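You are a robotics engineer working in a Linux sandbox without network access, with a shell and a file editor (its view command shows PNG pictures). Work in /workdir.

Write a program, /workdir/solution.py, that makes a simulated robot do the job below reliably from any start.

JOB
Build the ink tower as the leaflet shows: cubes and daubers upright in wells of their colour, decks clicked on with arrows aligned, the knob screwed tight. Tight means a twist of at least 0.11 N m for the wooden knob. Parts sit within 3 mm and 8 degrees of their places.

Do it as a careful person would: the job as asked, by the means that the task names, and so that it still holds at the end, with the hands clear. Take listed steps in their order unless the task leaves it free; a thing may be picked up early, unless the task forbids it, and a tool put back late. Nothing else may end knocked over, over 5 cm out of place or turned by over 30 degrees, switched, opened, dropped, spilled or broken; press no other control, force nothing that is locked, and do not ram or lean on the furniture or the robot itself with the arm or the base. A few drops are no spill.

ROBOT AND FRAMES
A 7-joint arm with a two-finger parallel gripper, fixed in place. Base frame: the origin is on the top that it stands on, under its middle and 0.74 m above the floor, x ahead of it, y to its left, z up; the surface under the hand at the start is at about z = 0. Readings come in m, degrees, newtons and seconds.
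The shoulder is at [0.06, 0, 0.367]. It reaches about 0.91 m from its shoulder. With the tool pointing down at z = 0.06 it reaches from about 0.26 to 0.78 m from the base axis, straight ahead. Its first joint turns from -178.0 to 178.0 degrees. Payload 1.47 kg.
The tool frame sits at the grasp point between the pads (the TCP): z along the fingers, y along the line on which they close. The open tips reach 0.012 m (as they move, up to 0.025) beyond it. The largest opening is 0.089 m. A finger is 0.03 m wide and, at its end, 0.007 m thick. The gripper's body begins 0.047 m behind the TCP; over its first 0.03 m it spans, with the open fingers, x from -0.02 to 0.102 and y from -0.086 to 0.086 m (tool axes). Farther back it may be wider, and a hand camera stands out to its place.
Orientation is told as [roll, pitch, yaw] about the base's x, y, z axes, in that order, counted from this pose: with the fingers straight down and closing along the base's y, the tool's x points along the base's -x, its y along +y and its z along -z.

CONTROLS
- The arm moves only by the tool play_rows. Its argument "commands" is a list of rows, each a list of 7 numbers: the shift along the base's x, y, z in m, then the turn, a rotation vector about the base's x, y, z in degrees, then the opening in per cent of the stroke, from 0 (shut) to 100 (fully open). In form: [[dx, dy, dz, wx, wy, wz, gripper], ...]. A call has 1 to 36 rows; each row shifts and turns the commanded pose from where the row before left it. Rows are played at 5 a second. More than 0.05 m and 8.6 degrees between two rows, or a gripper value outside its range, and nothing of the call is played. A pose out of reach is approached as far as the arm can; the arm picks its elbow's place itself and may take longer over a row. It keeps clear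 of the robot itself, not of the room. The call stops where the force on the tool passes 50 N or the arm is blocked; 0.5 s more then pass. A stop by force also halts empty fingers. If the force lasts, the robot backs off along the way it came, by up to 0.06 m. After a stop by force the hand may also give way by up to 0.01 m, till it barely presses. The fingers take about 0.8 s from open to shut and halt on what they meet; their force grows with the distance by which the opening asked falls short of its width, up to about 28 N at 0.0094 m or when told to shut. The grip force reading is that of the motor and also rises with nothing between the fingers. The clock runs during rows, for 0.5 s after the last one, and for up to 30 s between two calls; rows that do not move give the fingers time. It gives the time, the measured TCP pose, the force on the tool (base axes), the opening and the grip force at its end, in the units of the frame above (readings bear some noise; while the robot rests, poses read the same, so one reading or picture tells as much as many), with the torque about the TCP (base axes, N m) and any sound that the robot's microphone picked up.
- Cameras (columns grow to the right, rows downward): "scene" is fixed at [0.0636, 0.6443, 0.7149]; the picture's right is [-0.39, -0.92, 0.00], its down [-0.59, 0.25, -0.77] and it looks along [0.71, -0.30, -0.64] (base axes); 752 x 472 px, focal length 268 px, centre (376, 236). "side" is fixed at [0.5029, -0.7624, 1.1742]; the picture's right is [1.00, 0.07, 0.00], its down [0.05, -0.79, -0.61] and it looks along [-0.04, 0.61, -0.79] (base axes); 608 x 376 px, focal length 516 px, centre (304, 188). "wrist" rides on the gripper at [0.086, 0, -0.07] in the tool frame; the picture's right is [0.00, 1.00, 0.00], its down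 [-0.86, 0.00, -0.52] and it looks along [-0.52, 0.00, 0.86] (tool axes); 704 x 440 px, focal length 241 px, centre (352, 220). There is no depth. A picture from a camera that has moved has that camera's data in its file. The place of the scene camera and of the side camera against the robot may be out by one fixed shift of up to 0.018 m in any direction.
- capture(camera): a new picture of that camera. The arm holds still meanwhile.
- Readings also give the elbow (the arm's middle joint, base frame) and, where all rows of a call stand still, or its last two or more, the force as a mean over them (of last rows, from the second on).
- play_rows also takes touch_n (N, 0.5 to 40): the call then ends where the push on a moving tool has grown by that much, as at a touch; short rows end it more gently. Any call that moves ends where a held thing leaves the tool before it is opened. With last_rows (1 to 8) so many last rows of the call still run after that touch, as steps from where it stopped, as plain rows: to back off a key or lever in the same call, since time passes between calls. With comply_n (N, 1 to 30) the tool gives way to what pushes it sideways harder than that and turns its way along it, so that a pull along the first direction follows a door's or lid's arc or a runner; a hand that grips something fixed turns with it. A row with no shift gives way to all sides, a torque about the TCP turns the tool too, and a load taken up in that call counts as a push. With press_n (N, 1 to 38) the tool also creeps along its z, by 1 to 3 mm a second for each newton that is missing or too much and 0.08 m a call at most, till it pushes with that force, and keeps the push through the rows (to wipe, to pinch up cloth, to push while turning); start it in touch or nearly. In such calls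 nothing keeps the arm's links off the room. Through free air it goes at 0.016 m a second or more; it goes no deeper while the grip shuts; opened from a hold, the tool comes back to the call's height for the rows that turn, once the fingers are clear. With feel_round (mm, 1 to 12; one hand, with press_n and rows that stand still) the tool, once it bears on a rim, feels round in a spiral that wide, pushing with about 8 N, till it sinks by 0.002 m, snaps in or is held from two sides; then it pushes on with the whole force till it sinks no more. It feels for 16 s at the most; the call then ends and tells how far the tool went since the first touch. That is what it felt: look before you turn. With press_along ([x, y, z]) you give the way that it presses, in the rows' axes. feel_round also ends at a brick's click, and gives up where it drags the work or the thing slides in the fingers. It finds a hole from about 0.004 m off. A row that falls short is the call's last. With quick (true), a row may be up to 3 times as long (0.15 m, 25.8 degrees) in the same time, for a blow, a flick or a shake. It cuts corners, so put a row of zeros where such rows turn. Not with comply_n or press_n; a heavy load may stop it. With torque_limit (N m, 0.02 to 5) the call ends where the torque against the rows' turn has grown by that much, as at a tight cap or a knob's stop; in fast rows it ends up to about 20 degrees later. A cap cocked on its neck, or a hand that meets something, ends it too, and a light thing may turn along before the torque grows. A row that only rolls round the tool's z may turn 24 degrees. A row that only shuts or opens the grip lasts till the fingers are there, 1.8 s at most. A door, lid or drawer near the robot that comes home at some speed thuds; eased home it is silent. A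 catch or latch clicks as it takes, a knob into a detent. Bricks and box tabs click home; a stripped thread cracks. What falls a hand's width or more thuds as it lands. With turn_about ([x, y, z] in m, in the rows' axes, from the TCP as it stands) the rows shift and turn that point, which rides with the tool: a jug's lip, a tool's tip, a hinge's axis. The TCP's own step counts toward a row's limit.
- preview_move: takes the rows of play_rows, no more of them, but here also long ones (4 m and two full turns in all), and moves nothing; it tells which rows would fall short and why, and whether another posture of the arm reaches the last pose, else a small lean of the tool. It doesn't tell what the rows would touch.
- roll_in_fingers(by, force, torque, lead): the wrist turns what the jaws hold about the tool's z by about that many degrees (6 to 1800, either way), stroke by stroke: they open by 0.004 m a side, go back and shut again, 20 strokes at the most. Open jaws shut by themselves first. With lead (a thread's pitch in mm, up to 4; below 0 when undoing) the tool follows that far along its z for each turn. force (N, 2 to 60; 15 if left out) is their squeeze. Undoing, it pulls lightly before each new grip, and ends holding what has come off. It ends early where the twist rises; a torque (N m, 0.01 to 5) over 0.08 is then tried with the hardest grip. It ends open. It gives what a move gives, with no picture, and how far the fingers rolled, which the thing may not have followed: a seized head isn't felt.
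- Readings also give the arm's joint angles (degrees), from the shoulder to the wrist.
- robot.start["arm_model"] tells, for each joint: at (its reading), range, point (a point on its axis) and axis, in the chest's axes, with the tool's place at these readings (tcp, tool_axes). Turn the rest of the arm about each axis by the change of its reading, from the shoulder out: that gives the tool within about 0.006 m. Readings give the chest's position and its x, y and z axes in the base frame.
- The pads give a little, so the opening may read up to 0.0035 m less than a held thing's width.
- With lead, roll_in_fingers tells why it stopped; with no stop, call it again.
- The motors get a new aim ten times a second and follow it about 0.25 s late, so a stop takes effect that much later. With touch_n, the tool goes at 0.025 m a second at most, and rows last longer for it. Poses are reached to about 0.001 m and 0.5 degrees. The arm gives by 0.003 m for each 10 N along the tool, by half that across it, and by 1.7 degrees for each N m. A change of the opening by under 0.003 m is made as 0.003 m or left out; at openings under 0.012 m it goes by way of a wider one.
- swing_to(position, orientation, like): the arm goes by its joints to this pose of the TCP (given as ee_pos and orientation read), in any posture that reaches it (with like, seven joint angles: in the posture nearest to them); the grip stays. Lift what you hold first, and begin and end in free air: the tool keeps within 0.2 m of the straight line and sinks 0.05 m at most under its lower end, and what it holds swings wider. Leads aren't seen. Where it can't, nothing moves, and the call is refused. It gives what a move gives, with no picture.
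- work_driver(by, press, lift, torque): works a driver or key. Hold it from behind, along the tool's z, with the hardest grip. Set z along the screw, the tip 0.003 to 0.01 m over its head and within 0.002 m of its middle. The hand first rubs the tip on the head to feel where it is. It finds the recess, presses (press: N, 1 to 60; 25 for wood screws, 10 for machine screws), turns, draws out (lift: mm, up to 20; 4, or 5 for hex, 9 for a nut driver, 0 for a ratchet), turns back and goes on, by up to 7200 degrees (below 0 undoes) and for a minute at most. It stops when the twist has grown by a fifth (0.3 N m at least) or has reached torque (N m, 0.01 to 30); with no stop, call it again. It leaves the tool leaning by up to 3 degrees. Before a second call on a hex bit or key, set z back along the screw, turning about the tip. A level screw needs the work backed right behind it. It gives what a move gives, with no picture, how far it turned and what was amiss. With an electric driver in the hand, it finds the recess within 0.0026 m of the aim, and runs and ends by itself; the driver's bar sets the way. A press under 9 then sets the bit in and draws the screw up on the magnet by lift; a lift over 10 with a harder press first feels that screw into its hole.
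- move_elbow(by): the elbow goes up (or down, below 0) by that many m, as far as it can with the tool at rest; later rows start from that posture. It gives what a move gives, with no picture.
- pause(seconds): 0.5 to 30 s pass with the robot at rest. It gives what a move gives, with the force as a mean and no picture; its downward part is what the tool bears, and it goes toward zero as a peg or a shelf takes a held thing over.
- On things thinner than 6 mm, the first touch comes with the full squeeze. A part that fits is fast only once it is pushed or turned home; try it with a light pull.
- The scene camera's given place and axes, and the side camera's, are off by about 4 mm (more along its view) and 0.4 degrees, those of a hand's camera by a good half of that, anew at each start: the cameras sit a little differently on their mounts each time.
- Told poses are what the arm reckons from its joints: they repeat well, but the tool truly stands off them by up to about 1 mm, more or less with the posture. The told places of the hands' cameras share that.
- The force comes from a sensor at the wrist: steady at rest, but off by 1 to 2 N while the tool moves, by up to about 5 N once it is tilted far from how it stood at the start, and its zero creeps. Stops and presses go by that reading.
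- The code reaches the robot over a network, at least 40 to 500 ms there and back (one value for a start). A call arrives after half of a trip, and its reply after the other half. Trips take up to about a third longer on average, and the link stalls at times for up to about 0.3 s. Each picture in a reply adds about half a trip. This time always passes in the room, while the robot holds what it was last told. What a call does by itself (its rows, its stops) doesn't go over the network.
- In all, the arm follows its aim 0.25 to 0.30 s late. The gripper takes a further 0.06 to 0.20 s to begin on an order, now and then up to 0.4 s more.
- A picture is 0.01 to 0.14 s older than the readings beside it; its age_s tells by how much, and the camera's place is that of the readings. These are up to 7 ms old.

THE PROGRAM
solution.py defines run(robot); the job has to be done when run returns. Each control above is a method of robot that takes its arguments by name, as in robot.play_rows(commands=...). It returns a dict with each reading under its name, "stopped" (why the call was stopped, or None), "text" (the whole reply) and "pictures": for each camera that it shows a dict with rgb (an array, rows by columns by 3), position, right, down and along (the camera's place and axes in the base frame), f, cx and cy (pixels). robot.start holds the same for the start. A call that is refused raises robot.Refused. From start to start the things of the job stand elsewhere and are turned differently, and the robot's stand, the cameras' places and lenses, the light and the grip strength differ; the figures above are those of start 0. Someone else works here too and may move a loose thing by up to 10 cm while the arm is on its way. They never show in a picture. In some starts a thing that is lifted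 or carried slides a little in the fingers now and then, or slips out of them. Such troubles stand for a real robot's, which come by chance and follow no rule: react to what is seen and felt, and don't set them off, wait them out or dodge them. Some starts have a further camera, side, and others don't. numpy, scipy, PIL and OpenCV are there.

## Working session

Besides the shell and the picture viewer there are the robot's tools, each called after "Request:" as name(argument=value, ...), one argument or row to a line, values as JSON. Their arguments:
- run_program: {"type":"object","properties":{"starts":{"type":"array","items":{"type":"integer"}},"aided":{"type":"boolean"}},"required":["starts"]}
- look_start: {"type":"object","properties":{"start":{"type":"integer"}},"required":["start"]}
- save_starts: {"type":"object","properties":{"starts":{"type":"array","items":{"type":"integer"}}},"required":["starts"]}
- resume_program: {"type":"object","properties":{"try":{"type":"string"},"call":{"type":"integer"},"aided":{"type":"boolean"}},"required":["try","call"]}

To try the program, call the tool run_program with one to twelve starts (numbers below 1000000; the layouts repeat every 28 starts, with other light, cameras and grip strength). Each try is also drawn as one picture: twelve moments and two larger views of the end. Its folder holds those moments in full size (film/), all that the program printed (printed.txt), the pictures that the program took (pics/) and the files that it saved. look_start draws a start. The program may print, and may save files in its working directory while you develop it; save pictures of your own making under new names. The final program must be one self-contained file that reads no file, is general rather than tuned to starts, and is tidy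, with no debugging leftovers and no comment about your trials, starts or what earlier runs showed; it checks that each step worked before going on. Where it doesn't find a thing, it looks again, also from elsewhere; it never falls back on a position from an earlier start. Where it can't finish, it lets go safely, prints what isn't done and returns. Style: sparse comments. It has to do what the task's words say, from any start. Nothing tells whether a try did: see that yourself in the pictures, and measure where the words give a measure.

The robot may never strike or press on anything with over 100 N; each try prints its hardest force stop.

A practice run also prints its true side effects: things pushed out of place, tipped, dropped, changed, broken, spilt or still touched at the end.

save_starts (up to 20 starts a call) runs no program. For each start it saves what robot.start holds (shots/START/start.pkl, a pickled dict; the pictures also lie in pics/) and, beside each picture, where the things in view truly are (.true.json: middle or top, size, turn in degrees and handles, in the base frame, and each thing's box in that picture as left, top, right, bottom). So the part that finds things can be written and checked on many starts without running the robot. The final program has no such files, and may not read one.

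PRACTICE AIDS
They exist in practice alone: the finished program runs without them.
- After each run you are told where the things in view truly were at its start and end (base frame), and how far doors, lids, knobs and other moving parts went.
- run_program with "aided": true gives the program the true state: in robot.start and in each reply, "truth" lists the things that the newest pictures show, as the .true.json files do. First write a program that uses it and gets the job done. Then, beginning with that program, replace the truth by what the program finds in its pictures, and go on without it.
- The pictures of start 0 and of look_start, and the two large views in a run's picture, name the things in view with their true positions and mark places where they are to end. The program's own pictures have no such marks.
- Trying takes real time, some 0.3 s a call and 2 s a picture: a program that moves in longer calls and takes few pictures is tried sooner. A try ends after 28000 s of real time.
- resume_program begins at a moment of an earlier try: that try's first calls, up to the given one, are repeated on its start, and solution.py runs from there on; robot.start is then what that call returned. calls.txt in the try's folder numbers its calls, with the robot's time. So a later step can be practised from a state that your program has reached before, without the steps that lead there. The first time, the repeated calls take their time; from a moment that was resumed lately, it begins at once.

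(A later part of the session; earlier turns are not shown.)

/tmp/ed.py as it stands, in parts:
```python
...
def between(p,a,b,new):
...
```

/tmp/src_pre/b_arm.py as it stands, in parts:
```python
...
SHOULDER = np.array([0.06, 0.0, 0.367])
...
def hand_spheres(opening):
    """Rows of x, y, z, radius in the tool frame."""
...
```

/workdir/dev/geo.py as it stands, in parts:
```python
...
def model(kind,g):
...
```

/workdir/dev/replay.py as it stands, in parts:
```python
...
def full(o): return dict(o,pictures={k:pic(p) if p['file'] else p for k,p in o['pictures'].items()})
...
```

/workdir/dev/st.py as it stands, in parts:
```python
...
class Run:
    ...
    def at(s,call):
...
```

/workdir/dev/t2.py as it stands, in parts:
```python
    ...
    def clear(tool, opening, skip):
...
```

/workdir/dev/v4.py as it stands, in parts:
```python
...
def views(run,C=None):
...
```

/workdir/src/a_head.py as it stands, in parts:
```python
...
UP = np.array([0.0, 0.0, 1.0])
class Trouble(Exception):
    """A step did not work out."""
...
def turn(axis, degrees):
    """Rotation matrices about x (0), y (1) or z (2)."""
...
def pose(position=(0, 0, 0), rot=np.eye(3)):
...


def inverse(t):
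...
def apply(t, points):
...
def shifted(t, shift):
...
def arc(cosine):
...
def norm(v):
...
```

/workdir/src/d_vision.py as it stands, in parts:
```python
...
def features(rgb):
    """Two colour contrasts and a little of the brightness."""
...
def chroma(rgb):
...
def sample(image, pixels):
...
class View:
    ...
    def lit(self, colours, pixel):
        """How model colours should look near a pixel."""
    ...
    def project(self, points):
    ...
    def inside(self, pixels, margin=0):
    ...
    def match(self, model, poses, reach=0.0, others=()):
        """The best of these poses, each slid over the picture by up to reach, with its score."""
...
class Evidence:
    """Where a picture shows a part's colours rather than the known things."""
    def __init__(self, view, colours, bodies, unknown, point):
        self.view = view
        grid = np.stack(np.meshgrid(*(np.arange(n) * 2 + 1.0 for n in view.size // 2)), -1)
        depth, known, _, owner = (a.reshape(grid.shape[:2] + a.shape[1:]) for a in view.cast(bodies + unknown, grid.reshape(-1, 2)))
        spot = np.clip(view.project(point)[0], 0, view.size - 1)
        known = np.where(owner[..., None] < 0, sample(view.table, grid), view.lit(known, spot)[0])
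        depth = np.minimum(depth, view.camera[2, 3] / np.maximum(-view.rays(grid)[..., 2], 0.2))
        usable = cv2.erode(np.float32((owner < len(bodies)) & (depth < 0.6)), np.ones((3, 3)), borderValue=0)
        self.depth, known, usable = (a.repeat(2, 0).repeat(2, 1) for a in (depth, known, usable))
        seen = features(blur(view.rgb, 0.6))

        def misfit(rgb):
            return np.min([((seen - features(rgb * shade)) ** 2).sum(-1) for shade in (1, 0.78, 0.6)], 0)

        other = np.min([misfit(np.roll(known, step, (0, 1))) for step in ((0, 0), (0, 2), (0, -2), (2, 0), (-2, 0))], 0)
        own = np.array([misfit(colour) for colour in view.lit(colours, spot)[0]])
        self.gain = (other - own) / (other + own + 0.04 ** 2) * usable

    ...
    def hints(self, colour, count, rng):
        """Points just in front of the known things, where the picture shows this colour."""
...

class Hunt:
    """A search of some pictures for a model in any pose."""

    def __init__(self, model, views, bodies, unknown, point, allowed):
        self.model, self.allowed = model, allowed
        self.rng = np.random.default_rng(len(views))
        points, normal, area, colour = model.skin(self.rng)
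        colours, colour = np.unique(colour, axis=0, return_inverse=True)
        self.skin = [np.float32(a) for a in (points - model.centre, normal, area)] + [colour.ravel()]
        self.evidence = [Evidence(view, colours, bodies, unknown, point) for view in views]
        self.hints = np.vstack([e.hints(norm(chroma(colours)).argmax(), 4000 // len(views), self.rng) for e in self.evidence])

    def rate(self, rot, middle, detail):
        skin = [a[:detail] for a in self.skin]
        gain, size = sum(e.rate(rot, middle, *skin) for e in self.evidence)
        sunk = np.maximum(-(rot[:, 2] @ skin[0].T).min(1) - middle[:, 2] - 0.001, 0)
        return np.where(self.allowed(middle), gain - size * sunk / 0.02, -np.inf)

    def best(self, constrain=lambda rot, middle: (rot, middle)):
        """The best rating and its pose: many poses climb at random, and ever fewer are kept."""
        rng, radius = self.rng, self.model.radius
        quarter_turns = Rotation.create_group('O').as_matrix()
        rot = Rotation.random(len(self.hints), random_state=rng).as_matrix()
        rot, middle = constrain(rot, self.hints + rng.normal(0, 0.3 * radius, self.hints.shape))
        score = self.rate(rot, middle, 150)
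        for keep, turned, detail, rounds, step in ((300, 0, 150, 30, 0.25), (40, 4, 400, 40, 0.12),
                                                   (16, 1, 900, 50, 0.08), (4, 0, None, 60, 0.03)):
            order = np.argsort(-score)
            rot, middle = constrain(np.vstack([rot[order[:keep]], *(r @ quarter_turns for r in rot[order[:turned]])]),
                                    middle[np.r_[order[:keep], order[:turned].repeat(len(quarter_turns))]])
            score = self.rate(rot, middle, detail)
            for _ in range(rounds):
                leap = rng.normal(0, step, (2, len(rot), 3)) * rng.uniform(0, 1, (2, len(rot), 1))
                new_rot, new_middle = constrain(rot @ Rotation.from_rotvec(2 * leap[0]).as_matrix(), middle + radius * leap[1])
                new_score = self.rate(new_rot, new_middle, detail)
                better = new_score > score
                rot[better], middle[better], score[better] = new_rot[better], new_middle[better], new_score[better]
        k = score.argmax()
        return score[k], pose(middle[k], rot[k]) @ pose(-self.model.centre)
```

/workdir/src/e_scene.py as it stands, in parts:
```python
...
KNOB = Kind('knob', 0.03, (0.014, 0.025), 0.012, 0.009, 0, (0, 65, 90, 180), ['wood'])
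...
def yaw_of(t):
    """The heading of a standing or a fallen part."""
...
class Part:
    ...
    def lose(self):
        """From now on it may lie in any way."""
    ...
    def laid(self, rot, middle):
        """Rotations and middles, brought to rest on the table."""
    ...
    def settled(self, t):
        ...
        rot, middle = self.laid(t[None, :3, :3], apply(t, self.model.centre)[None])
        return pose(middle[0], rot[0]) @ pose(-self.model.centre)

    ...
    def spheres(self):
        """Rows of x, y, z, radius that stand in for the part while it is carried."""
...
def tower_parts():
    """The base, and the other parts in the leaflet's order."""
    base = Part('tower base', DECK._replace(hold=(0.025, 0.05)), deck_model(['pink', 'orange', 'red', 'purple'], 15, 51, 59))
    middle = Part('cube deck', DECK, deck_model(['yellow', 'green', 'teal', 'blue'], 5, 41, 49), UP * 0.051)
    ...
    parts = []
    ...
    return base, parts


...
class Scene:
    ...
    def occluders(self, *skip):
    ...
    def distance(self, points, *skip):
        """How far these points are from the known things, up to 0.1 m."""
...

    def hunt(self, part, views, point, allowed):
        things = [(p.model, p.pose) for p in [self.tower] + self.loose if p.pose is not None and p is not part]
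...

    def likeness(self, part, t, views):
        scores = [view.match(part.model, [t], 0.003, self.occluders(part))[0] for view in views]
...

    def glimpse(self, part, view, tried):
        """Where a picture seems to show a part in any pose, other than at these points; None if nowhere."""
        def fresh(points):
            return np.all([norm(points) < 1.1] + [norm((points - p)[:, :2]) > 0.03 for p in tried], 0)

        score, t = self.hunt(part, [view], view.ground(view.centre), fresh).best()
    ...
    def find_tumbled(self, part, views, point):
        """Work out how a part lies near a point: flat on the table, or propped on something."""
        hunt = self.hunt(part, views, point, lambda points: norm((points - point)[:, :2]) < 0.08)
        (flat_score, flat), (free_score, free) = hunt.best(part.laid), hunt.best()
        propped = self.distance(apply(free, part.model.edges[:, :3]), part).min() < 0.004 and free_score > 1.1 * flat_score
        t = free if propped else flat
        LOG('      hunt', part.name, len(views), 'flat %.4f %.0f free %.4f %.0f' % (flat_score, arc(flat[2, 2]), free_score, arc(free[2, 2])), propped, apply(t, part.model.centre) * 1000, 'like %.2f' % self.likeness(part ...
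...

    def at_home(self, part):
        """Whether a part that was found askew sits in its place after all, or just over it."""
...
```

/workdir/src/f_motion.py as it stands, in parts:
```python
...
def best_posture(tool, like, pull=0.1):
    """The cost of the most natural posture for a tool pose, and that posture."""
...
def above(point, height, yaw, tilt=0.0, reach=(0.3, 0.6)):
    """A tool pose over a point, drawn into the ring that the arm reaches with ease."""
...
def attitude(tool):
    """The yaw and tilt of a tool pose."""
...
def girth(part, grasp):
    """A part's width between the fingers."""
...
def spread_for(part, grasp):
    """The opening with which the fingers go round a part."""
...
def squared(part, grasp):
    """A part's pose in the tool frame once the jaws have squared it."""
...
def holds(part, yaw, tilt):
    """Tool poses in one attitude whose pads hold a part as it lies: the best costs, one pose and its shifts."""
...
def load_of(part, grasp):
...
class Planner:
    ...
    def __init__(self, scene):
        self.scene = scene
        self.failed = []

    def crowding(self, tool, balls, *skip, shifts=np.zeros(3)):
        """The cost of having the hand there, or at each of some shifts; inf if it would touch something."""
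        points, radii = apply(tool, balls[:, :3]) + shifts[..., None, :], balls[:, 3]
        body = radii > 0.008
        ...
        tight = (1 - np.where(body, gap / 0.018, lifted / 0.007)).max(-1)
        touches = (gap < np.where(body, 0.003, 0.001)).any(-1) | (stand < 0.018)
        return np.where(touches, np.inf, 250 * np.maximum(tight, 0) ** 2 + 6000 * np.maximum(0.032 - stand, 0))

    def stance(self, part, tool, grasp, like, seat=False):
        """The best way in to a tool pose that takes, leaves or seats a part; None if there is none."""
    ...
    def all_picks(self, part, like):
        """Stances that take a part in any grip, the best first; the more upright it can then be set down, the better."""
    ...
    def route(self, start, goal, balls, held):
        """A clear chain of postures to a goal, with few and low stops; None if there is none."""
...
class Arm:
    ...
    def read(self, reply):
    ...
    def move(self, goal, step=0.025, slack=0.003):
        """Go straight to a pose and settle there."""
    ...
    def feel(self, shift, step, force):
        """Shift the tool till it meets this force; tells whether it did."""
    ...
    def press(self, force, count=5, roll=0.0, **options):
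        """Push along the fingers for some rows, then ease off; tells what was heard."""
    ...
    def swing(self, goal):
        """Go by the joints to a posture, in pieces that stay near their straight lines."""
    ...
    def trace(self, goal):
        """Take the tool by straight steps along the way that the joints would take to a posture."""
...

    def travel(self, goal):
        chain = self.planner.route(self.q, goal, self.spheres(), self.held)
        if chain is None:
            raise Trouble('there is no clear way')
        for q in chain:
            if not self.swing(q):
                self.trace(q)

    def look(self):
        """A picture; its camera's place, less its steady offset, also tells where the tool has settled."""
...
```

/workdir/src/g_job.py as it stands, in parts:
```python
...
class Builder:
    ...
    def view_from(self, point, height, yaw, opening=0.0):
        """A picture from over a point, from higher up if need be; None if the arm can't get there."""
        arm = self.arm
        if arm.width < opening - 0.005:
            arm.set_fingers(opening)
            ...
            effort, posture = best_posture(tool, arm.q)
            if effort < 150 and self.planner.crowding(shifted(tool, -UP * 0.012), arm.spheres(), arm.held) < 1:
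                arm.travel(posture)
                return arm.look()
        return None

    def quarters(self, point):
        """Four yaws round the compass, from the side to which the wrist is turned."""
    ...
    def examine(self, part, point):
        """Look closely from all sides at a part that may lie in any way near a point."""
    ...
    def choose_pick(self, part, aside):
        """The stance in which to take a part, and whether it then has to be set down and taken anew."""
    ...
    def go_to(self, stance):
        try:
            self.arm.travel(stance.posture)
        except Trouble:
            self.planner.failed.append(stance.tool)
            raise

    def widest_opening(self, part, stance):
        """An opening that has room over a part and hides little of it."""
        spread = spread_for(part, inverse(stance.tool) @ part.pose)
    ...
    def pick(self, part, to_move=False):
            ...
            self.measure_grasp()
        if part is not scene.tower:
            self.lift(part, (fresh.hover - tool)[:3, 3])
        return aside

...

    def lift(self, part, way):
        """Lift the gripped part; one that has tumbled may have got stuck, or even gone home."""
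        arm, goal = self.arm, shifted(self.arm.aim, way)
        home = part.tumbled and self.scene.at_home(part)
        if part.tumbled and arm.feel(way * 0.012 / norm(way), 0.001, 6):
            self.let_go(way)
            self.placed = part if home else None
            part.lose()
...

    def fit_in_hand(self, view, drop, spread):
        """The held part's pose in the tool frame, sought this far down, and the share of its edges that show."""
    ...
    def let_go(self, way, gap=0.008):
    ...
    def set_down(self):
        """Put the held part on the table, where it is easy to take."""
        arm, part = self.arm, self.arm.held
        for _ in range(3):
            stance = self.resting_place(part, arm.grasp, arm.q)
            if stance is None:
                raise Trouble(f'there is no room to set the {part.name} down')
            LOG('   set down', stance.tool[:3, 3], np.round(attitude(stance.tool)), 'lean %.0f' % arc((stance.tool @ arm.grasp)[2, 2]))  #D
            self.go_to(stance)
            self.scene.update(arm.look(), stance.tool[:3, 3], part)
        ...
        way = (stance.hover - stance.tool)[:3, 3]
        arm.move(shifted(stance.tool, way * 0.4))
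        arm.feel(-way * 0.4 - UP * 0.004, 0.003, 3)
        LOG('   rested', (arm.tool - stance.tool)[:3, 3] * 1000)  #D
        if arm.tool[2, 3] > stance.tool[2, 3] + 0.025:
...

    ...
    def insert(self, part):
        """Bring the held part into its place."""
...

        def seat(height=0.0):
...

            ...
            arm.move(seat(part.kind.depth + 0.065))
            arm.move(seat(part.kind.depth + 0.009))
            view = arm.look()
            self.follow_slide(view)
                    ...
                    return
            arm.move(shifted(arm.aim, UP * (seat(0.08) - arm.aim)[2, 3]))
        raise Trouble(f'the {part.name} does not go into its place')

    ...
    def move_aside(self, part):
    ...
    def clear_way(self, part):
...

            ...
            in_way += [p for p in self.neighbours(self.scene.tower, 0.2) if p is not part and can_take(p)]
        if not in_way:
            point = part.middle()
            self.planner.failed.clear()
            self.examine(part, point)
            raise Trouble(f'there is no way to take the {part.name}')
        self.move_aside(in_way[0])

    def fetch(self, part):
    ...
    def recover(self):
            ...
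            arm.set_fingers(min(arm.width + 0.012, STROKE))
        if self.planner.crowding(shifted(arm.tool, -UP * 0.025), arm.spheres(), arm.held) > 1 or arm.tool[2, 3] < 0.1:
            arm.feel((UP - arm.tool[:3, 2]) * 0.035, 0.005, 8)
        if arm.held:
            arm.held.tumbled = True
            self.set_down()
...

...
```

View /workdir/m.png

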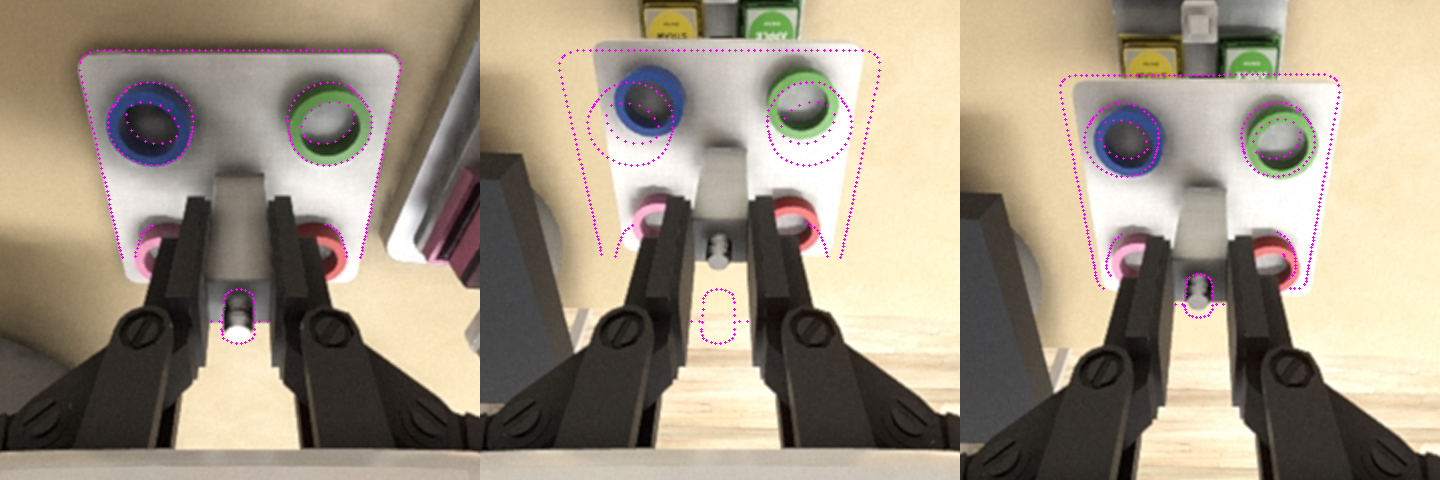

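```bash
cd /workdir/dev; export OMP_NUM_THREADS=1 OPENBLAS_NUM_THREADS=1; cat > u6.py <<'EOF'
from st import *
drops=np.arange(0,.031,.003)
for name in sys.argv[1:]:
  R=Run(name)
  for c,s in sorted(R.looks.items()):
    if not s['held'] or s['tool'][2,3]<.07 or s['held']=='tower base': continue
    b,v=R.at(c); arm=b.arm; p=arm.held
    if abs(arm.tool[2,2])<.999 or arm.grasp[2,2]>-.999: continue
    T=[t for t in R.L[c][2].get('truth') or [] if t['name'].replace('sealed ','').replace('wooden ','')==p.name]
    true=(apply(arm.tool@arm.grasp,p.model.centre)[2]-T[0]['centre'][2])*1000 if T else np.nan
    oth=b.scene.occluders(p)
    sc=np.array([v.match(p.model,[shifted(arm.tool@arm.grasp,-UP*d)],0,oth)[0] or 0 for d in drops])
    k=sc.argmax()
    if k>0 or abs(true)>1.8: print(name[-2:],c,p.name,'true %.0f'%true,'best %.0f'%(drops[k]*1000),'s0 %.2f best %.2f'%(sc[0],sc[k]),flush=True)
    else: print('ok',p.kind.name,'%.2f'%sc[0],flush=True)
EOF
(python u6.py 021_start63 021_start65 021_start68 018 > /tmp/a.txt 2>&1 & python u6.py 021_start64 021_start69 021_start70 > /tmp/b.txt 2>&1; wait); cat /tmp/a.txt /tmp/b.txt | grep -v '^ok'; cat /tmp/a.txt /tmp/b.txt | grep '^ok' | awk '{n[$2]++; if(!($2 in m)||$3<m[$2])m[$2]=$3} END{for(k in n)print k,n[k],m[k]}'
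```

```text
63 216 yellow cube true 4 best 3 s0 0.71 best 0.84
63 615 knob true -1 best 3 s0 0.69 best 0.71
63 671 knob true -1 best 6 s0 0.64 best 0.65
68 30 pink cube true 4 best 3 s0 0.77 best 0.84
18 234 teal cube true 4 best 6 s0 0.86 best 0.93
18 294 pink dauber true 1 best 6 s0 0.76 best 0.78
18 390 knob true -1 best 9 s0 0.67 best 0.71
18 393 knob true 0 best 3 s0 0.61 best 0.62
64 130 yellow cube true 3 best 3 s0 0.72 best 0.81
64 598 knob true -1 best 3 s0 0.72 best 0.76
69 533 knob true -1 best 6 s0 0.75 best 0.82
69 727 red dauber true -1 best 3 s0 0.95 best 0.95
69 815 red dauber true -0 best 3 s0 0.93 best 0.93
69 939 knob true -1 best 9 s0 0.60 best 0.65
70 500 dauber deck true 23 best 21 s0 0.57 best 0.81
70 507 dauber deck true 22 best 21 s0 0.62 best 0.85
70 510 dauber deck true 19 best 24 s0 0.54 best 0.77
70 513 dauber deck true 16 best 21 s0 0.57 best 0.66
70 516 dauber deck true 13 best 15 s0 0.63 best 0.81
70 522 dauber deck true -8 best 0 s0 0.59 best 0.59
70 525 dauber deck true -19 best 0 s0 0.51 best 0.51
70 528 dauber deck true -20 best 0 s0 0.52 best 0.52
70 531 dauber deck true -20 best 0 s0 0.49 best 0.49
70 534 dauber deck true -20 best 0 s0 0.51 best 0.51
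cube 86 0.78
dauber 40 0.64
deck 32 0.78
knob 1 0.65
```

```bash
cd /workdir/dev; cat > /tmp/e4.py <<'EOF'
import sys; sys.path.insert(0,'/workdir/dev'); from ed import *
between('/workdir/src/d_vision.py','class Hunt:','        score = self.rate(rot, middle, 150)','''class Hunt:
    """A search of some pictures for a part in any pose; it also tries a given guess."""

    def __init__(self, part, views, bodies, unknown, point, allowed, guess):
        self.part, self.allowed, self.guess = part, allowed, guess
        self.rng = np.random.default_rng(int(views[0].rgb[0].sum()))
        points, normal, area, colour = part.model.skin(self.rng)
        colours, colour = np.unique(colour, axis=0, return_inverse=True)
        self.skin = [np.float32(a) for a in (points - part.model.centre, normal, area)] + [colour.ravel()]
        self.evidence = [Evidence(view, colours, bodies, unknown, point) for view in views]
        self.hints = np.vstack([e.hints(norm(chroma(colours)).argmax(), 4000 // len(views), self.rng) for e in self.evidence])

    def rate(self, rot, middle, detail):
        skin = [a[:detail] for a in self.skin]
        gain, size = sum(e.rate(rot, middle, *skin) for e in self.evidence)
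        sunk = np.maximum(-(rot[:, 2] @ skin[0].T).min(1) - middle[:, 2] - 0.001, 0)
        possible = self.allowed(middle) & (arc(rot[:, 2, 2]) < max(self.part.kind.rests) + 50)
        return np.where(possible, gain - size * sunk / 0.02, -np.inf)

    def best(self, flat=False):
        """The best rating and its pose, flat on the table or anywhere: many poses climb at random, ever fewer are kept."""
        rng, model = self.rng, self.part.model
        constrain = self.part.laid if flat else lambda rot, middle: (rot, middle)
        quarter_turns = Rotation.create_group('O').as_matrix()
        rot = Rotation.random(len(self.hints), random_state=rng).as_matrix()
        middle = self.hints + rng.normal(0, 0.3 * model.radius, self.hints.shape)
        rot[::2] = self.part.laid(rot[::2], middle[::2])[0]
        rot[0], middle[0] = self.guess[:3, :3], apply(self.guess, model.centre)
        rot, middle = constrain(rot, middle)
''')
sub('/workdir/src/d_vision.py',[
("middle + radius * leap[1])","middle + model.radius * leap[1])"),
("pose(-self.model.centre)","pose(-model.centre)"),
("""        known = np.where(owner[..., None] < 0, sample(view.table, grid), view.lit(known, spot)[0])
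""","""        known = np.where(owner[..., None] < 0, sample(view.table, grid), view.lit(known, spot)[0])
        colours, table = view.lit(colours, spot)
"""),
("""            return np.min([((seen - features(rgb * shade)) ** 2).sum(-1) for shade in (1, 0.78, 0.6)], 0)
""","""            looks = rgb, 0.78 * rgb, 0.6 * rgb, np.maximum(rgb, 0.4 * table)
            return np.min([((seen - features(look)) ** 2).sum(-1) for look in looks], 0)
"""),
("for colour in view.lit(colours, spot)[0]])","for colour in colours])"),
])
between('/workdir/src/e_scene.py','    def hunt(self','    def likeness','''    def hunt(self, part, views, point, wanted):
        tower = self.tower
        things = [(p.model, p.pose) for p in [tower] + self.loose if p.pose is not None and p is not part]

        def allowed(points):
            over_tower = norm((points - tower.last_seen[:3, 3])[:, :2]) < 0.11
            ceiling = np.where(over_tower, tower.model.high[2] + 0.008, 0.025) + part.model.centre[2]
            return wanted(points) & (points[:, 2] < ceiling) & (norm(points - SHOULDER) < 1)

        return Hunt(part, views, things, self.backdrop + [self.stand], point, allowed, tower.last_seen @ pose(part.place))

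''')
sub('/workdir/src/e_scene.py',[
("""            return np.all([norm(points) < 1.1] + [norm((points - p)[:, :2]) > 0.03 for p in tried], 0)
""","""            return np.all([norm((points - p)[:, :2]) > 0.03 for p in tried], 0)
"""),
("hunt.best(part.laid), hunt.best()","hunt.best(flat=True), hunt.best()"),
])
sub('/workdir/src/f_motion.py',[
("""    def travel(self, goal):
        chain = self.planner.route(self.q, goal, self.spheres(), self.held)
        if chain is None:
            raise Trouble('there is no clear way')
        for q in chain:
            if not self.swing(q):
                self.trace(q)
""","""    def travel(self, goal):
        \"\"\"Go to a posture; tells whether there was a clear way.\"\"\"
        chain = self.planner.route(self.q, goal, self.spheres(), self.held)
        for q in chain or []:
            if not self.swing(q):
                self.trace(q)
        return chain is not None
"""),
])
sub('/workdir/src/g_job.py',[
("""arm.spheres(), arm.held) < 1:
                arm.travel(posture)
                return arm.look()
""","""arm.spheres(), arm.held) < 1 \\
                    and arm.travel(posture):
                return arm.look()
"""),
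("""        try:
            self.arm.travel(stance.posture)
        except Trouble:
            self.planner.failed.append(stance.tool)
            raise
""","""        self.planner.failed.append(stance.tool)
        if not self.arm.travel(stance.posture):
            raise Trouble('there is no clear way')
        self.planner.failed.pop()
"""),
("""        if part is not scene.tower:
            self.lift(part, (fresh.hover - tool)[:3, 3])
""","""        if part is not scene.tower:
            self.lift((fresh.hover - tool)[:3, 3])
"""),
("""    def lift(self, part, way):
        \"\"\"Lift the gripped part; one that has tumbled may have got stuck, or even gone home.\"\"\"
        arm, goal = self.arm, shifted(self.arm.aim, way)
        home = part.tumbled and self.scene.at_home(part)
        if part.tumbled and arm.feel(way * 0.012 / norm(way), 0.001, 6):
            self.let_go(way)
""","""    def lift(self, way):
        \"\"\"Lift the held part, unless it has got stuck, or even gone home.\"\"\"
        arm, part = self.arm, self.arm.held
        if arm.reply['ft_force'][2] > 4:
            arm.press(1.5)
        goal, home = shifted(arm.aim, way), self.scene.at_home(part)
        if arm.feel(way * 0.012 / norm(way), 0.0015, 6):
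            self.let_go(way)
"""),
("""        arm = self.arm
        fits = [self.fit_in_hand(""","""        arm, part = self.arm, self.arm.held
        lowered = [shifted(part.pose, -UP * drop) for drop in np.arange(0, 0.031, 0.003)]
        scores = [view.match(part.model, [t], 0, self.scene.occluders(part))[0] or 0 for t in lowered]
        if max(scores) > max(scores[:2]) + 0.12:
            arm.grasp = inverse(arm.tool) @ lowered[np.argmax(scores)]
            raise Trouble(f'the {part.name} has slid too far in the fingers')
        fits = [self.fit_in_hand("""),
("""        arm.move(shifted(stance.tool, way * 0.4))
        arm.feel(-way * 0.4 - UP * 0.004, 0.003, 3)
""","""        arm.feel((stance.tool - arm.aim)[:3, 3] - UP * 0.004, 0.003, 3)
"""),
("""            arm.move(seat(part.kind.depth + 0.009))
""","""            if arm.feel(-UP * 0.056, 0.005, 5):
                raise Trouble(f'the {part.name} met something on its way down')
"""),
("""            arm.move(shifted(arm.aim, UP * (seat(0.08) - arm.aim)[2, 3]))
        raise""","""            self.lift(UP * (seat(0.08) - arm.aim)[2, 3])
        raise"""),
("""        if self.planner.crowding(shifted(arm.tool, -UP * 0.025), arm.spheres(), arm.held) > 1 or arm.tool[2, 3] < 0.1:
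            arm.feel((UP - arm.tool[:3, 2]) * 0.035, 0.005, 8)
        if arm.held:
""","""        if self.planner.crowding(shifted(arm.tool, -UP * 0.035), arm.spheres(), arm.held) > 1 or arm.tool[2, 3] < 0.1:
            back = (UP - arm.tool[:3, 2]) * 0.035
            if arm.held:
                self.lift(back)
            else:
                arm.feel(back, 0.005, 8)
        if arm.held:
"""),
])
EOF
python /tmp/e4.py; export OMP_NUM_THREADS=1 OPENBLAS_NUM_THREADS=1; cat > u7.py <<'EOF'
# replay all glimpses and hunts of aided runs
from st import *
import v1
def true(R,c,name):
    for k in range(c,c-12,-1):
        for t in R.L[k][2].get('truth') or []:
            if t['name'].replace('sealed ','').replace('wooden ','')==name: return np.array(t['centre']),t['tilt']
    return np.full(3,np.nan),np.nan
for name in sys.argv[1:]:
    R=Run(name); L=open(R.d+'/my.txt').read().split('\n'); seen=set()
    for i,l in enumerate(L):
        m=re.match(r'\s+hunt (.*?) (\d) flat',l)
        if not m: continue
        end=int(L[i+1].split('call')[-1]); n=int(m[2]); cs=[c for c in sorted(R.looks) if c<=end]
        b=R.at(cs[-1])[0]; sc=b.scene; p=[q for q in sc.loose if q.name==m[1]][0]; c,tilt=true(R,end,p.name)
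        key=(p.name,tuple(np.round(c,2)))
        if key in seen or (tilt==0 and c[2]<.022 and p.kind is not KNOB): continue
        seen.add(key); p.lose(); views=[R.at(k)[1] for k in cs[-n:]]
        if np.mean([v.inside(v.project(c)[0]) for v in views])<1: continue
        b0,v0=R.at(cs[-n-1]); p0=[q for q in b0.scene.loose if q.name==p.name][0]; p0.lose()
        out=[]; v1.LOG=lambda *a: out.append(a)
        g=b0.scene.glimpse(p0,v0,[]); sc.find_tumbled(p,views,c+.005)
        print(name[-2:],end,p.name,'tilt',tilt,'| glimpse',None if g is None else (g-c)*1000,out[0][-1],'|',None if p.pose is None else ((p.middle()-c)*1000,round(arc(p.pose[2,2]))),out[1][3],out[1][-1],flush=True)
EOF
(python u7.py 021_start63 021_start65 021_start68 017 > /tmp/a.txt 2>&1 & python u7.py 021_start64 021_start69 021_start70 > /tmp/b.txt 2>&1; wait); cat /tmp/a.txt /tmp/b.txt | sed 's/array//; s/  */ /g'
```

```text
63 129 cube deck tilt 0 | glimpse [ 0.1 -0.21 -0.05] 0.0475 0.90 | (([ 0.96, -0.32, -0.61]), 2) flat 0.0032 0 free 0.2455 2 like 0.92
63 184 cube deck tilt 0 | glimpse [36.81 10.69 23.84] 0.0817 0.64 | (([ 0.47, -0.16, -0.5 ]), 0) flat 0.2713 0 free 0.2664 1 like 0.92
63 251 green cube tilt 0 | glimpse [ 0.97 1.07 -4.01] 0.0052 0.95 | (([-0.44, -0.23, 0.25]), 1) flat 0.0033 180 free 0.0386 1 like 0.95
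63 431 pink dauber tilt 90 | glimpse [-8.95 6.19 20.38] 0.0055 0.94 | (([ 0.47, -0.52, -0.22]), 90) flat 0.0435 90 free 0.0434 90 like 0.93
63 510 red dauber tilt 90 | glimpse [-0.44 -1.79 0.48] 0.0026 0.99 | (([ 0.33, -0.13, -0.18]), 90) flat 0.0655 90 free 0.0651 90 like 0.98
63 632 knob tilt 94 | glimpse [ 5.3 31.33 31.01] 0.0006 0.88 | (([-0.18, -0.02, 0.04]), 90) flat 0.0303 90 free 0.0303 75 like 0.78
63 660 knob tilt 0 | glimpse [ 4.8 10.33 24.52] 0.0149 0.62 | (([ 0.07, 0.47, -0.52]), 0) flat 0.0485 0 free 0.0486 4 like 0.82
65 47 pink cube tilt 90 | glimpse [-2.26 1.55 4.33] 0.0030 0.75 | (([-0.39, -0.45, -0. ]), 90) flat 0.0322 90 free 0.0318 90 like 0.81
65 192 red cube tilt 12 | glimpse [-1.05 -1.06 0.95] 0.0044 0.94 | (([ 0.32, -0.08, -0.24]), 14) flat 0.0121 0 free 0.0230 14 like 0.95
65 462 red dauber tilt 109 | glimpse [ 0.55 -2.32 -6.26] 0.0141 0.96 | (([-0.8 , -0.47, -0.43]), 113) flat 0.0000 90 free 0.0470 113 like 0.96
68 49 pink cube tilt 180 | glimpse [-1.02 1.53 2.15] 0.0020 0.78 | (([-0.3 , 0.43, -0.52]), 180) flat 0.0478 180 free 0.0476 178 like 0.90
68 79 pink cube tilt 90 | glimpse [-20.95 -2.18 19.46] 0.0139 0.76 | (([ 0.34, 0.06, -0. ]), 90) flat 0.0475 90 free 0.0482 89 like 0.88
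68 267 yellow cube tilt 0 | glimpse [-2.1 5.19 6.87] 0.0081 0.88 | (([ 0.28, 0.18, -0.39]), 0) flat 0.0037 180 free 0.0344 0 like 0.86
17 42 knob tilt 0 | glimpse [21.32 -6.87 31.89] 0.0028 0.87 | (([ 0.17, -0.18, -0.52]), 0) flat 0.0440 0 free 0.0437 5 like 0.85
17 66 knob tilt 64 | glimpse [-3.64 1.36 13.28] 0.0054 0.88 | (([ 0.44, 0.31, -0.12]), 65) flat 0.0528 65 free 0.0534 64 like 0.83
17 175 red dauber tilt 90 | glimpse [ 1.25 -0.19 4.45] 0.0051 0.98 | (([-0.21, 0.11, -0.18]), 90) flat 0.0563 90 free 0.0566 90 like 0.96
17 203 red dauber tilt 90 | glimpse [39.34 6.74 35.95] 0.0200 0.89 | (([-0.67, 0.12, -0.26]), 90) flat 0.0607 90 free 0.0605 90 like 0.98
17 320 purple cube tilt 90 | glimpse [-0.43 -0.42 1.94] 0.0042 0.95 | (([ 0.02, -0.24, -0. ]), 90) flat 0.0544 90 free 0.0542 92 like 0.95
17 390 cube deck tilt 0 | glimpse [ 0.32 -1.5 6.64] 0.0520 0.90 | (([ 0.33, -0.4 , -0.5 ]), 0) flat 0.2669 0 free 0.2589 2 like 0.91
17 415 cube deck tilt 0 | glimpse [-3.21 3.59 12.62] 0.0578 0.80 | (([ 0.09, 0.25, -0.5 ]), 0) flat 0.2483 0 free 0.2322 2 like 0.91
64 207 green cube tilt 12 | glimpse [-1.33 -0.81 1.75] 0.0055 0.93 | (([ 0.01, -0.1 , -0.02]), 11) flat 0.0042 180 free 0.0375 11 like 0.95
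64 283 teal cube tilt 0 | glimpse [ -0.15 -9.36 -20.68] 0.0050 0.96 | (([0.63, 0.28, 0.1 ]), 0) flat 0.0074 180 free 0.0274 0 like 0.96
64 425 dauber deck tilt 0 | glimpse None 0.0257 0.25 | (([ 0.61, -0.23, 0. ]), 0) flat 0.2410 0 free 0.2359 1 like 0.87
64 476 pink dauber tilt 90 | glimpse [-8.92 5.82 25.5 ] 0.0062 0.93 | (([ 0.03, 0.14, -0.28]), 90) flat 0.0400 90 free 0.0401 91 like 0.95
64 614 knob tilt 0 | glimpse [-1.14 -3.28 -6.42] 0.0174 0.92 | None flat 0.0000 90 free 0.0634 1 like 0.49
69 175 cube deck tilt 0 | glimpse [ 0.61 -0.15 -1.7 ] 0.0557 0.95 | (([ 0.87, 0.13, -0.84]), 2) flat 0.0021 0 free 0.2542 2 like 0.93
69 397 cube deck tilt 0 | glimpse [21.74 29.55 24.3 ] 0.0942 0.71 | (([-0.29, 0.89, -0.5 ]), 0) flat 0.3252 0 free 0.3069 0 like 0.94
69 523 blue cube tilt 0 | glimpse [ -3.01 1.74 -18.72] 0.0044 0.93 | (([ 0.06, 0.61, -0.41]), 2) flat 0.0011 180 free 0.0353 2 like 0.95
69 650 dauber deck tilt 0 | glimpse [1.15 0.84 2.79] 0.0824 0.94 | (([-0.32, 0.49, -0.39]), 0) flat 0.0002 0 free 0.1849 0 like 0.92
69 674 dauber deck tilt 0 | glimpse None 0.0824 0.43 | (([-0.55, 0.75, 0. ]), 0) flat 0.3371 0 free 0.3285 2 like 0.93
69 745 red dauber tilt 90 | glimpse [-0.44 0.58 2.25] 0.0191 0.99 | (([-0.75, -0.02, -0.15]), 89) flat 0.0001 90 free 0.0540 89 like 0.96
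69 771 red dauber tilt 90 | glimpse [-1.08 9.29 35.89] 0.0217 0.89 | (([-0.48, 0.02, -0.18]), 90) flat 0.0628 90 free 0.0629 91 like 0.97
69 862 green dauber tilt 0 | glimpse [ 0.93 -3.33 11.75] 0.0071 0.97 | (([ 0.88, -0.23, 0.75]), 1) flat 0.0000 90 free 0.0286 1 like 0.94
69 955 knob tilt 0 | glimpse [-0.41 -4.79 8.72] 0.0182 0.82 | None flat 0.0002 180 free 0.0534 2 like 0.21
70 225 teal cube tilt 0 | glimpse [ 3.68 -1.71 -4.61] 0.0059 0.97 | (([-0.17, -0.27, -0.3 ]), 1) flat 0.0042 180 free 0.0291 1 like 0.96
70 321 dauber deck tilt 0 | glimpse [1.35 1.64 2.69] 0.0754 0.87 | (([ 0.04, -0.65, 0.89]), 1) flat 0.0001 0 free 0.1661 1 like 0.89
70 464 dauber deck tilt 3 | glimpse [ 38.19 -120.73 89.31] 0.0018 0.96 | None flat -0.0207 0 free 0.0000 27 like 0.18
70 488 dauber deck tilt 0 | glimpse [ 0.43 -1.6 5.35] 0.0700 0.95 | (([-1.11, -0.19, 0. ]), 0) flat 0.2809 0 free 0.2742 2 like 0.89
```

```bash
cd /workdir/dev; cat > /tmp/e5.py <<'EOF'
import sys; sys.path.insert(0,'/workdir/dev'); from ed import *
sub('/workdir/src/e_scene.py',[
("""        propped = self.distance(apply(free, part.model.edges[:, :3]), part).min() < 0.004 and free_score > 1.1 * flat_score
""","""        touches = self.distance(apply(free, part.model.edges[:, :3]), part).min() < 0.004
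        propped = free_score > max(flat_score, 0) * (1.1 if touches else 2)
""")])
EOF
python /tmp/e5.py; export OMP_NUM_THREADS=1 OPENBLAS_NUM_THREADS=1; cat > u8.py <<'EOF'
from st import *
import v1
R=Run('021_start65'); c=[c for c in sorted(R.looks) if c>488][0]; b,v=R.at(c); sc=b.scene
cs=[c for c in sorted(R.looks) if c<=462][-4:]; b=R.at(cs[-1])[0]; sc=b.scene; p=sc.loose[0]; p.lose()
sc.find_tumbled(p,[R.at(c)[1] for c in cs],np.array([.167,-.381,.11])); print(p.middle(),arc(p.pose[2,2]),yaw_of(p.pose))
# best clearance for each attitude
for extra in (.014,.006):
  res=[]
  for yaw in range(0,360,15):
    for tilt in (0,15,-15,33,-33,54,-54):
        cost,tool,shifts=holds(p,yaw_of(p.pose)+yaw,tilt)
        if not len(cost): continue
        g=inverse(tool)@p.pose; balls=hand_spheres(girth(p,g)+extra)
        for dy in (-.003,0,.003):
            pts=apply(tool,balls[:,:3]+(0,dy,0))+shifts[:,None]; gap=sc.distance(pts,p)-balls[:,3]; gap=(gap-np.where(balls[:,3]>.008,.002,0)).min(1); k=gap.argmax()
            res.append((gap[k]*1000,yaw,tilt,dy,cost[k],girth(p,g)*1000))
  print(extra); print(np.array(sorted(res)[::-1][:6]))
EOF
python u8.py
```

```text
[ 0.17 -0.38  0.11] 113.21686315970118 -156.73586128210854
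0.014
[[  2.53 285.     0.     0.   553.04  43.65]
 [  2.53 105.     0.    -0.   553.04  43.65]
 [  2.53 285.     0.     0.   557.54  43.65]
 [  2.53 105.     0.     0.   557.54  43.65]
 [  2.53 285.     0.    -0.   562.04  43.65]
 [  2.53 105.     0.     0.   562.04  43.65]]
0.006
[[  2.62 345.   -54.     0.   819.64  26.82]
 [  2.62 165.    54.    -0.   819.64  26.82]
 [  2.36 330.   -15.     0.   684.31  34.2 ]
 [  2.14 150.    33.    -0.   683.52  34.2 ]
 [  2.13 345.   -33.     0.   714.93  26.82]
 [  2.13 165.    33.    -0.   635.29  26.82]]
```

```bash
cd /workdir/dev; export OMP_NUM_THREADS=1 OPENBLAS_NUM_THREADS=1; cat > u8.py <<'EOF'
from st import *
import v1
R=Run('021_start65'); cs=[c for c in sorted(R.looks) if c<=462][-4:]; b=R.at(cs[-1])[0]; sc=b.scene; p=sc.loose[0]; p.lose()
sc.find_tumbled(p,[R.at(c)[1] for c in cs],np.array([.167,-.381,.11])); P=b.planner
print(P.all_picks(p,b.arm.q))
for yaw in (105,285,90,120):
    cost,tool,shifts=holds(p,yaw_of(p.pose)+yaw,0)
    if not len(cost): print(yaw,'none'); continue
    g=inverse(tool)@p.pose; balls=hand_spheres(spread_for(p,g))
    tot=cost+P.crowding(tool,balls,p,shifts=shifts); k=tot.argmin(); t=shifted(tool,shifts[k]); g=inverse(t)@p.pose
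    b2=hand_spheres(girth(p,squared(p,g)))
    print(yaw,tot[k],shifts[k]*1000,'closed',P.crowding(t,b2,p),girth(p,g),girth(p,squared(p,g)),'skew',arc(g[1,:3]@squared(p,g)[1,:3]))
    loaded=np.vstack([balls,b2,load_of(p,g)]); print('   way',P.crowding(t,loaded,p,shifts=np.outer((.12,0.3, 0.5, 0.75, 1), UP*.09)), P.crowding(t,load_of(p,g),p,shifts=np.outer((.12,0.3, 0.5, 0.75, 1), UP*.09)))
EOF
python u8.py
```

```text
[]
105 576.9596510002981 [ 7.43 -9.42 20.89] closed inf 0.043649644086164494 0.040000000000018375 skew 27.413798449068523
   way [   inf 227.63   0.     0.     0.  ] [   inf 227.63   0.     0.     0.  ]
285 576.959651000298 [ 7.43 -9.42 20.89] closed inf 0.043649644086164494 0.040000000000018375 skew 27.413798449068523
   way [   inf 227.63   0.     0.     0.  ] [   inf 227.63   0.     0.     0.  ]
90 inf [ 0.   -0.   20.89] closed inf 0.04371948815137501 0.04000000000001813 skew 23.216863159642333
   way [inf inf  0.  0.  0.] [   inf 227.63   0.     0.     0.  ]
120 none
```

```bash
cd /workdir/dev; cat > /tmp/e6.py <<'EOF'
import sys; sys.path.insert(0,'/workdir/dev'); from ed import *
sub('/workdir/src/f_motion.py',[
("""        self.scene = scene
        self.failed = []
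""","""        self.scene = scene
        self.reset()

    def reset(self):
        self.failed, self.finger_room = [], 0.001
"""),
("np.where(body, 0.003, 0.001)","np.where(body, 0.003, self.finger_room)"),
])
sub('/workdir/src/g_job.py',[
("""            self.planner.failed.clear()
            if part.is_deck:""","""            self.planner.reset()
            if part.is_deck:"""),
("""        if not in_way:
            point = part.middle()
            self.planner.failed.clear()
            self.examine(part, point)
            raise Trouble(f'there is no way to take the {part.name}')
        self.move_aside(in_way[0])
""","""        if in_way:
            self.move_aside(in_way[0])
        elif self.planner.finger_room > -0.004:
            # The fingers come in by touch, so they may as well brush the things beside the part.
            self.planner.finger_room -= 0.002
            self.examine(part, part.middle())
        else:
            raise Trouble(f'there is no way to take the {part.name}')
"""),
])
EOF
python /tmp/e6.py; export OMP_NUM_THREADS=1 OPENBLAS_NUM_THREADS=1; cat > u8.py <<'EOF'
from st import *
import v1
R=Run('021_start65'); cs=[c for c in sorted(R.looks) if c<=462][-4:]; b=R.at(cs[-1])[0]; sc=b.scene; p=sc.loose[0]; p.lose()
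sc.find_tumbled(p,[R.at(c)[1] for c in cs],np.array([.167,-.381,.11])); P=b.planner
for room in (.001,-.001,-.003,-.005):
    P.finger_room=room; print(room,[(round(s.cost),np.round(attitude(s.tool)),round(girth(p,inverse(s.tool)@p.pose),3)) for s in P.all_picks(p,b.arm.q)[:4]])
    try: print('  ',b.choose_pick(p,False)[0].cost)
    except Trouble as e: print(e)
R=Run('021_start68'); c=[c for c in sorted(R.looks) if c<=311][-1]; b,v=R.at(c); arm=b.arm; pt=np.array([.0703,.4412,.0175])
for yaw in b.quarters(pt)[::-1]:
  for z in (.0875,.1175,.1475):
    tool=above(pt-turn(2,yaw)[:,0]*.04,z,yaw,reach=(.24,.72)); e,q=best_posture(tool,arm.q)
    print(round(yaw),z,round(e),b.planner.crowding(shifted(tool,-UP*.012),arm.spheres()),b.planner.route(arm.q,q,arm.spheres(),None) is not None)
EOF
python u8.py
```

```text
0.001 []
there is no way to take the red dauber
-0.001 [(673, array([-232.,   -0.]), np.float64(0.044)), (691, array([-52.,  -0.]), np.float64(0.044)), (807, array([-247.,   -0.]), np.float64(0.044)), (839, array([-67.,  -0.]), np.float64(0.044))]
   672.817709902386
-0.003 [(673, array([-232.,   -0.]), np.float64(0.044)), (691, array([-52.,  -0.]), np.float64(0.044)), (804, array([-247.,  -15.]), np.float64(0.044)), (807, array([-247.,   -0.]), np.float64(0.044))]
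   672.817709902386
-0.005 [(673, array([-232.,   -0.]), np.float64(0.044)), (691, array([-52.,  -0.]), np.float64(0.044)), (786, array([-232.,  -15.]), np.float64(0.044)), (804, array([-247.,  -15.]), np.float64(0.044))]
   672.817709902386
137 0.0875 0 92.43068769048803 False
137 0.1175 0 92.43068769048803 False
137 0.1475 0 31.94411394219298 False
225 0.0875 0 inf True
225 0.1175 0 inf True
225 0.1475 0 inf True
313 0.0875 0 0.0 True
313 0.1175 0 0.0 True
313 0.1475 0 0.0 True
401 0.0875 0 0.0 True
401 0.1175 0 0.0 True
401 0.1475 0 0.0 True
```

```bash
cd /workdir; sed -n '/== purple cube/,/call 112/p' runs/021_start69/my.txt | grep -v 'confirm\|found' | cut -c1-190 | head -30; sed -n '/DROP blue cube/,/== dauber deck/p' runs/021_start69/my.txt | grep -v 'confirm\|found\|swing' | cut -c1-190 | head -50
```

```text
== purple cube call 88 time 180.0
   pick purple cube cost 307 [-94. -25.] [ 4.29 58.67 60.  ] aside
      swing [370.87 289.72 183.06] [-191.   -0.] [ 43.   5.   0. 137.   0.  38.  54.] dq 1 185.8  
      swing [131.82 302.04  90.65] [-94. -25.] [ 78.  18.   0. 139.  -4.  48.  -4.] dq 2 187.9  
      play [131.3 301.9  90.3] [-0.52 -0.14 -0.35] 0.0824 [-0.4, 0.1, 0.0]   
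   seen [ 0.6  -0.92 -0.  ]
   pick purple cube cost 308 [-94. -33.] [ 4.29 58.63 60.  ] aside
      swing [132.41 300.8   91.07] [-94. -33.] [ 79.  23.   0. 132.  -4.  58.  -3.] dq 2 194.9  
   seen [-0.08  0.45 -0.  ]
      play [131.5 289.1  79.4] [ 0.06 -0.44  0.33] 0.0577 [-0.3, 0.0, 0.2]   
      play [128.  243.1  31.3] [-0.03  0.47  0.23] 0.0572 [-0.2, -0.3, 0.4] {'touch_n': 7}  
      play [127.9 243.1  31.4] [-0.13  0.47  0.33] 0.0437 [-0.3, -0.3, 0.6]   
      play [132.9 301.4  91.5] [0.6  0.13 0.43] 0.0437 [-0.2, 0.0, 0.2]   
   set down [0.11 0.37 0.03] [-60. -32.] lean 1
      swing [113.2  371.78 121.79] [-60. -32.] [ 90.  24.   0. 123. -17.  63. -18.] dq 3 206.3  
      play [113.6 371.4  67.4] [ 0.4  -0.38 -0.39] 0.0437 [-0.5, 0.1, -0.1]   
      play [113.6 371.7  31.6] [0. 0. 0.] 0.0437 [-0.6, -0.1, 0.9] {'touch_n': 3} stopped in row 14: the force on the tool changed by as much as was ask 
   rested [ 0.4  -0.08 -0.19]
      play [113.7 371.6  31.6] [ 0.5  -0.18  0.  ] 0.058 [-0.3, 0.1, 0.2]   
      play [112.8 371.3 122.2] [-0.4  -0.48  0.6 ] 0.058 [-0.4, 0.4, -0.2]   
   pick purple cube cost 11 [-60.   0.] [ 0.  0. 90.] 
      swing [120.33 359.92 123.05] [-60.   0.] [ 80.   6.   0. 151.  -0.  23. -39.] dq 3 217.4  
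      play [120.3 360.2 123.4] [-0.03  0.28  0.35] 0.0712 [0.0, 0.0, 0.0]   
   seen [ 0.42 -0.22 -0.  ]
      play [120.4 359.9 104.7] [-0.34  0.2  -0.35] 0.046 [0.1, -0.1, 0.1]   
      play [120.7 360.   33. ] [-0.04  0.3  -0.05] 0.046 [-0.3, 0.5, 0.0] {'touch_n': 7}  
      play [120.5 360.1  33.2] [-0.24  0.4   0.15] 0.0437 [-0.1, 0.2, 0.1]   
!! TROUBLE the fingers did not get a proper hold of the purple cube call 112
   DROP blue cube [0.   0.   0.07] call 507
      play [359.5 233.4 161.8] [-0.3   0.02  0.11] 0.0439 [-0.8, 0.4, 0.5]   
      play [359.8 233.4 192.1] [0.   0.02 0.41] 0.0439 [-0.5, 0.3, 0.2]   
      play [359.8 233.4 191.9] [0.   0.02 0.21] 0.0 [-0.5, 0.3, 0.1]   
!! TROUBLE dropped call 510
   search blue cube ['blue cube']
      glimpse blue cube [358.03 236.17  48.71] 0.0053 0.95
      play [359.1 233.4 220.2] [0.27 0.18 0.2 ] 0.0889 [-0.8, 0.4, 0.2]   
   tower [-0.06 -0.24  0.4 ] z 0.37 yaw 0.05 share 0.42
   tower match 0.8954602479934692 [-0.  0. -0.]
      hunt blue cube 4 flat 0.0009 180 free 0.0184 11 True [360.57 234.09  46.42] like 0.90
      TRUE ([0.36, 0.233, 0.067], 0, -102.0) call 523
   pick knob cost 4 [ 0. -0.] [ 0.  0. 90.] aside
      play [318.5 242.7 118.7] [-0.09 -0.14  0.07] 0.0697 [-1.1, 0.5, 0.3]   
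   seen [0.31 0.11 0.  ]
      play [225.1 285.9 102.1] [-0.17 -0.21 -0.06] 0.0447 [-0.8, 0.4, 0.3]   
      play [225.5 285.7  30.6] [ 0.23 -0.41  0.44] 0.0447 [-1.1, 0.6, 0.6] {'touch_n': 7}  
      play [225.4 285.5  30.3] [ 0.13 -0.61  0.14] 0.0296 [-1.2, 0.4, 0.4]   
      play [225.6 285.7 120.1] [ 0.33 -0.41 -0.06] 0.0296 [-0.8, 0.4, 0.3]   
   set down [0.22 0.3  0.03] [ 0. -0.] lean 0
      play [220.4 300.1  66.5] [ 0.11  0.1  -0.05] 0.0296 [-1.1, 0.5, 0.1]   
      play [220.5 300.1  29.9] [0. 0. 0.] 0.0296 [-1.1, 0.1, 0.3] {'touch_n': 3} stopped in row 14: the force on the tool changed by as much as was ask 
   rested [ 0.21  0.1  -0.65]
      play [220.4 300.1  29.9] [0.11 0.1  0.  ] 0.0439 [-1.1, 0.3, 0.3]   
      play [220.4 300.  120.2] [0.11 0.   0.3 ] 0.0439 [-1.2, 0.6, 0.3]   
      play [220.4 300.  120. ] [0.11 0.   0.1 ] 0.0889 [-1.3, 0.6, 0.0]   
   tower [ 0.3  -0.07 -0.08] z -0.10 yaw 0.04 share 0.50
      hunt blue cube 4 flat 0.0007 180 free 0.0372 1 True [360.06 232.88  66.89] like 0.96
      TRUE ([0.36, 0.233, 0.067], 0, -102.0) call 548
!! TROUBLE there is no way to take the blue cube call 548
   pick blue cube cost 265 [-268.  -25.] [ 0.  0. 90.] aside
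      play [357.8 194.1 116.1] [ 0.08 -0.09 -0.24] 0.078 [-1.0, 0.4, 0.3]   
   seen [0. 0. 0.]
      play [360.2 218.3 162.3] [-0.4  -0.23 -0.29] 0.0528 [-1.0, 0.6, 0.1]   
      play [361.2 218.2  91.7] [ 0.6  -0.33  1.11] 0.0528 [-1.3, 0.5, 1.8] {'touch_n': 7}  
      play [359.7 218.7  91.4] [-0.9   0.17  0.81] 0.0369 [-3.5, 0.8, 2.4]   
      play [360.1 217.8  94.8] [0. 0. 0.] 0.0364 [-4.9, -1.3, 2.1] {'touch_n': 6} stopped in row 7: the force on the tool changed by as much as was aske 
      play [361.  218.5  93.7] [ 0.4  -0.03 -1.1 ] 0.0447 [-1.2, 0.5, 0.3]   
      play [360.9 218.1 183.4] [ 0.3  -0.43 -1.4 ] 0.0447 [-1.0, 0.7, 0.2]   
!! TROUBLE the blue cube sticks where it lies call 558
      play [360.9 218.2 183.4] [ 0.3  -0.33 -1.4 ] 0.0567 [-0.9, 0.6, 0.3]   
   search blue cube ['blue cube']
      glimpse blue cube [358.79 235.69  50.44] 0.0054 0.94
      play [359.2 232.  220. ] [-0.36 -0.24  0.  ] 0.0889 [-1.1, 0.7, 0.3]   
   tower [ 0.21 -0.5   0.26] z 0.16 yaw 0.48 share 0.47
      hunt blue cube 4 flat 0.0023 180 free 0.0392 1 True [360.49 233.08  66.48] like 0.96
      TRUE ([0.361, 0.233, 0.067], 0, -101.0) call 572
   pick blue cube cost 93 [ 6. -0.] [ 0.  0. 90.] aside
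      play [319.3 242.2 120.6] [-0.07 -0.25  0.24] 0.0788 [-1.3, 0.6, 0.6]   
   seen [0. 0. 0.]
```

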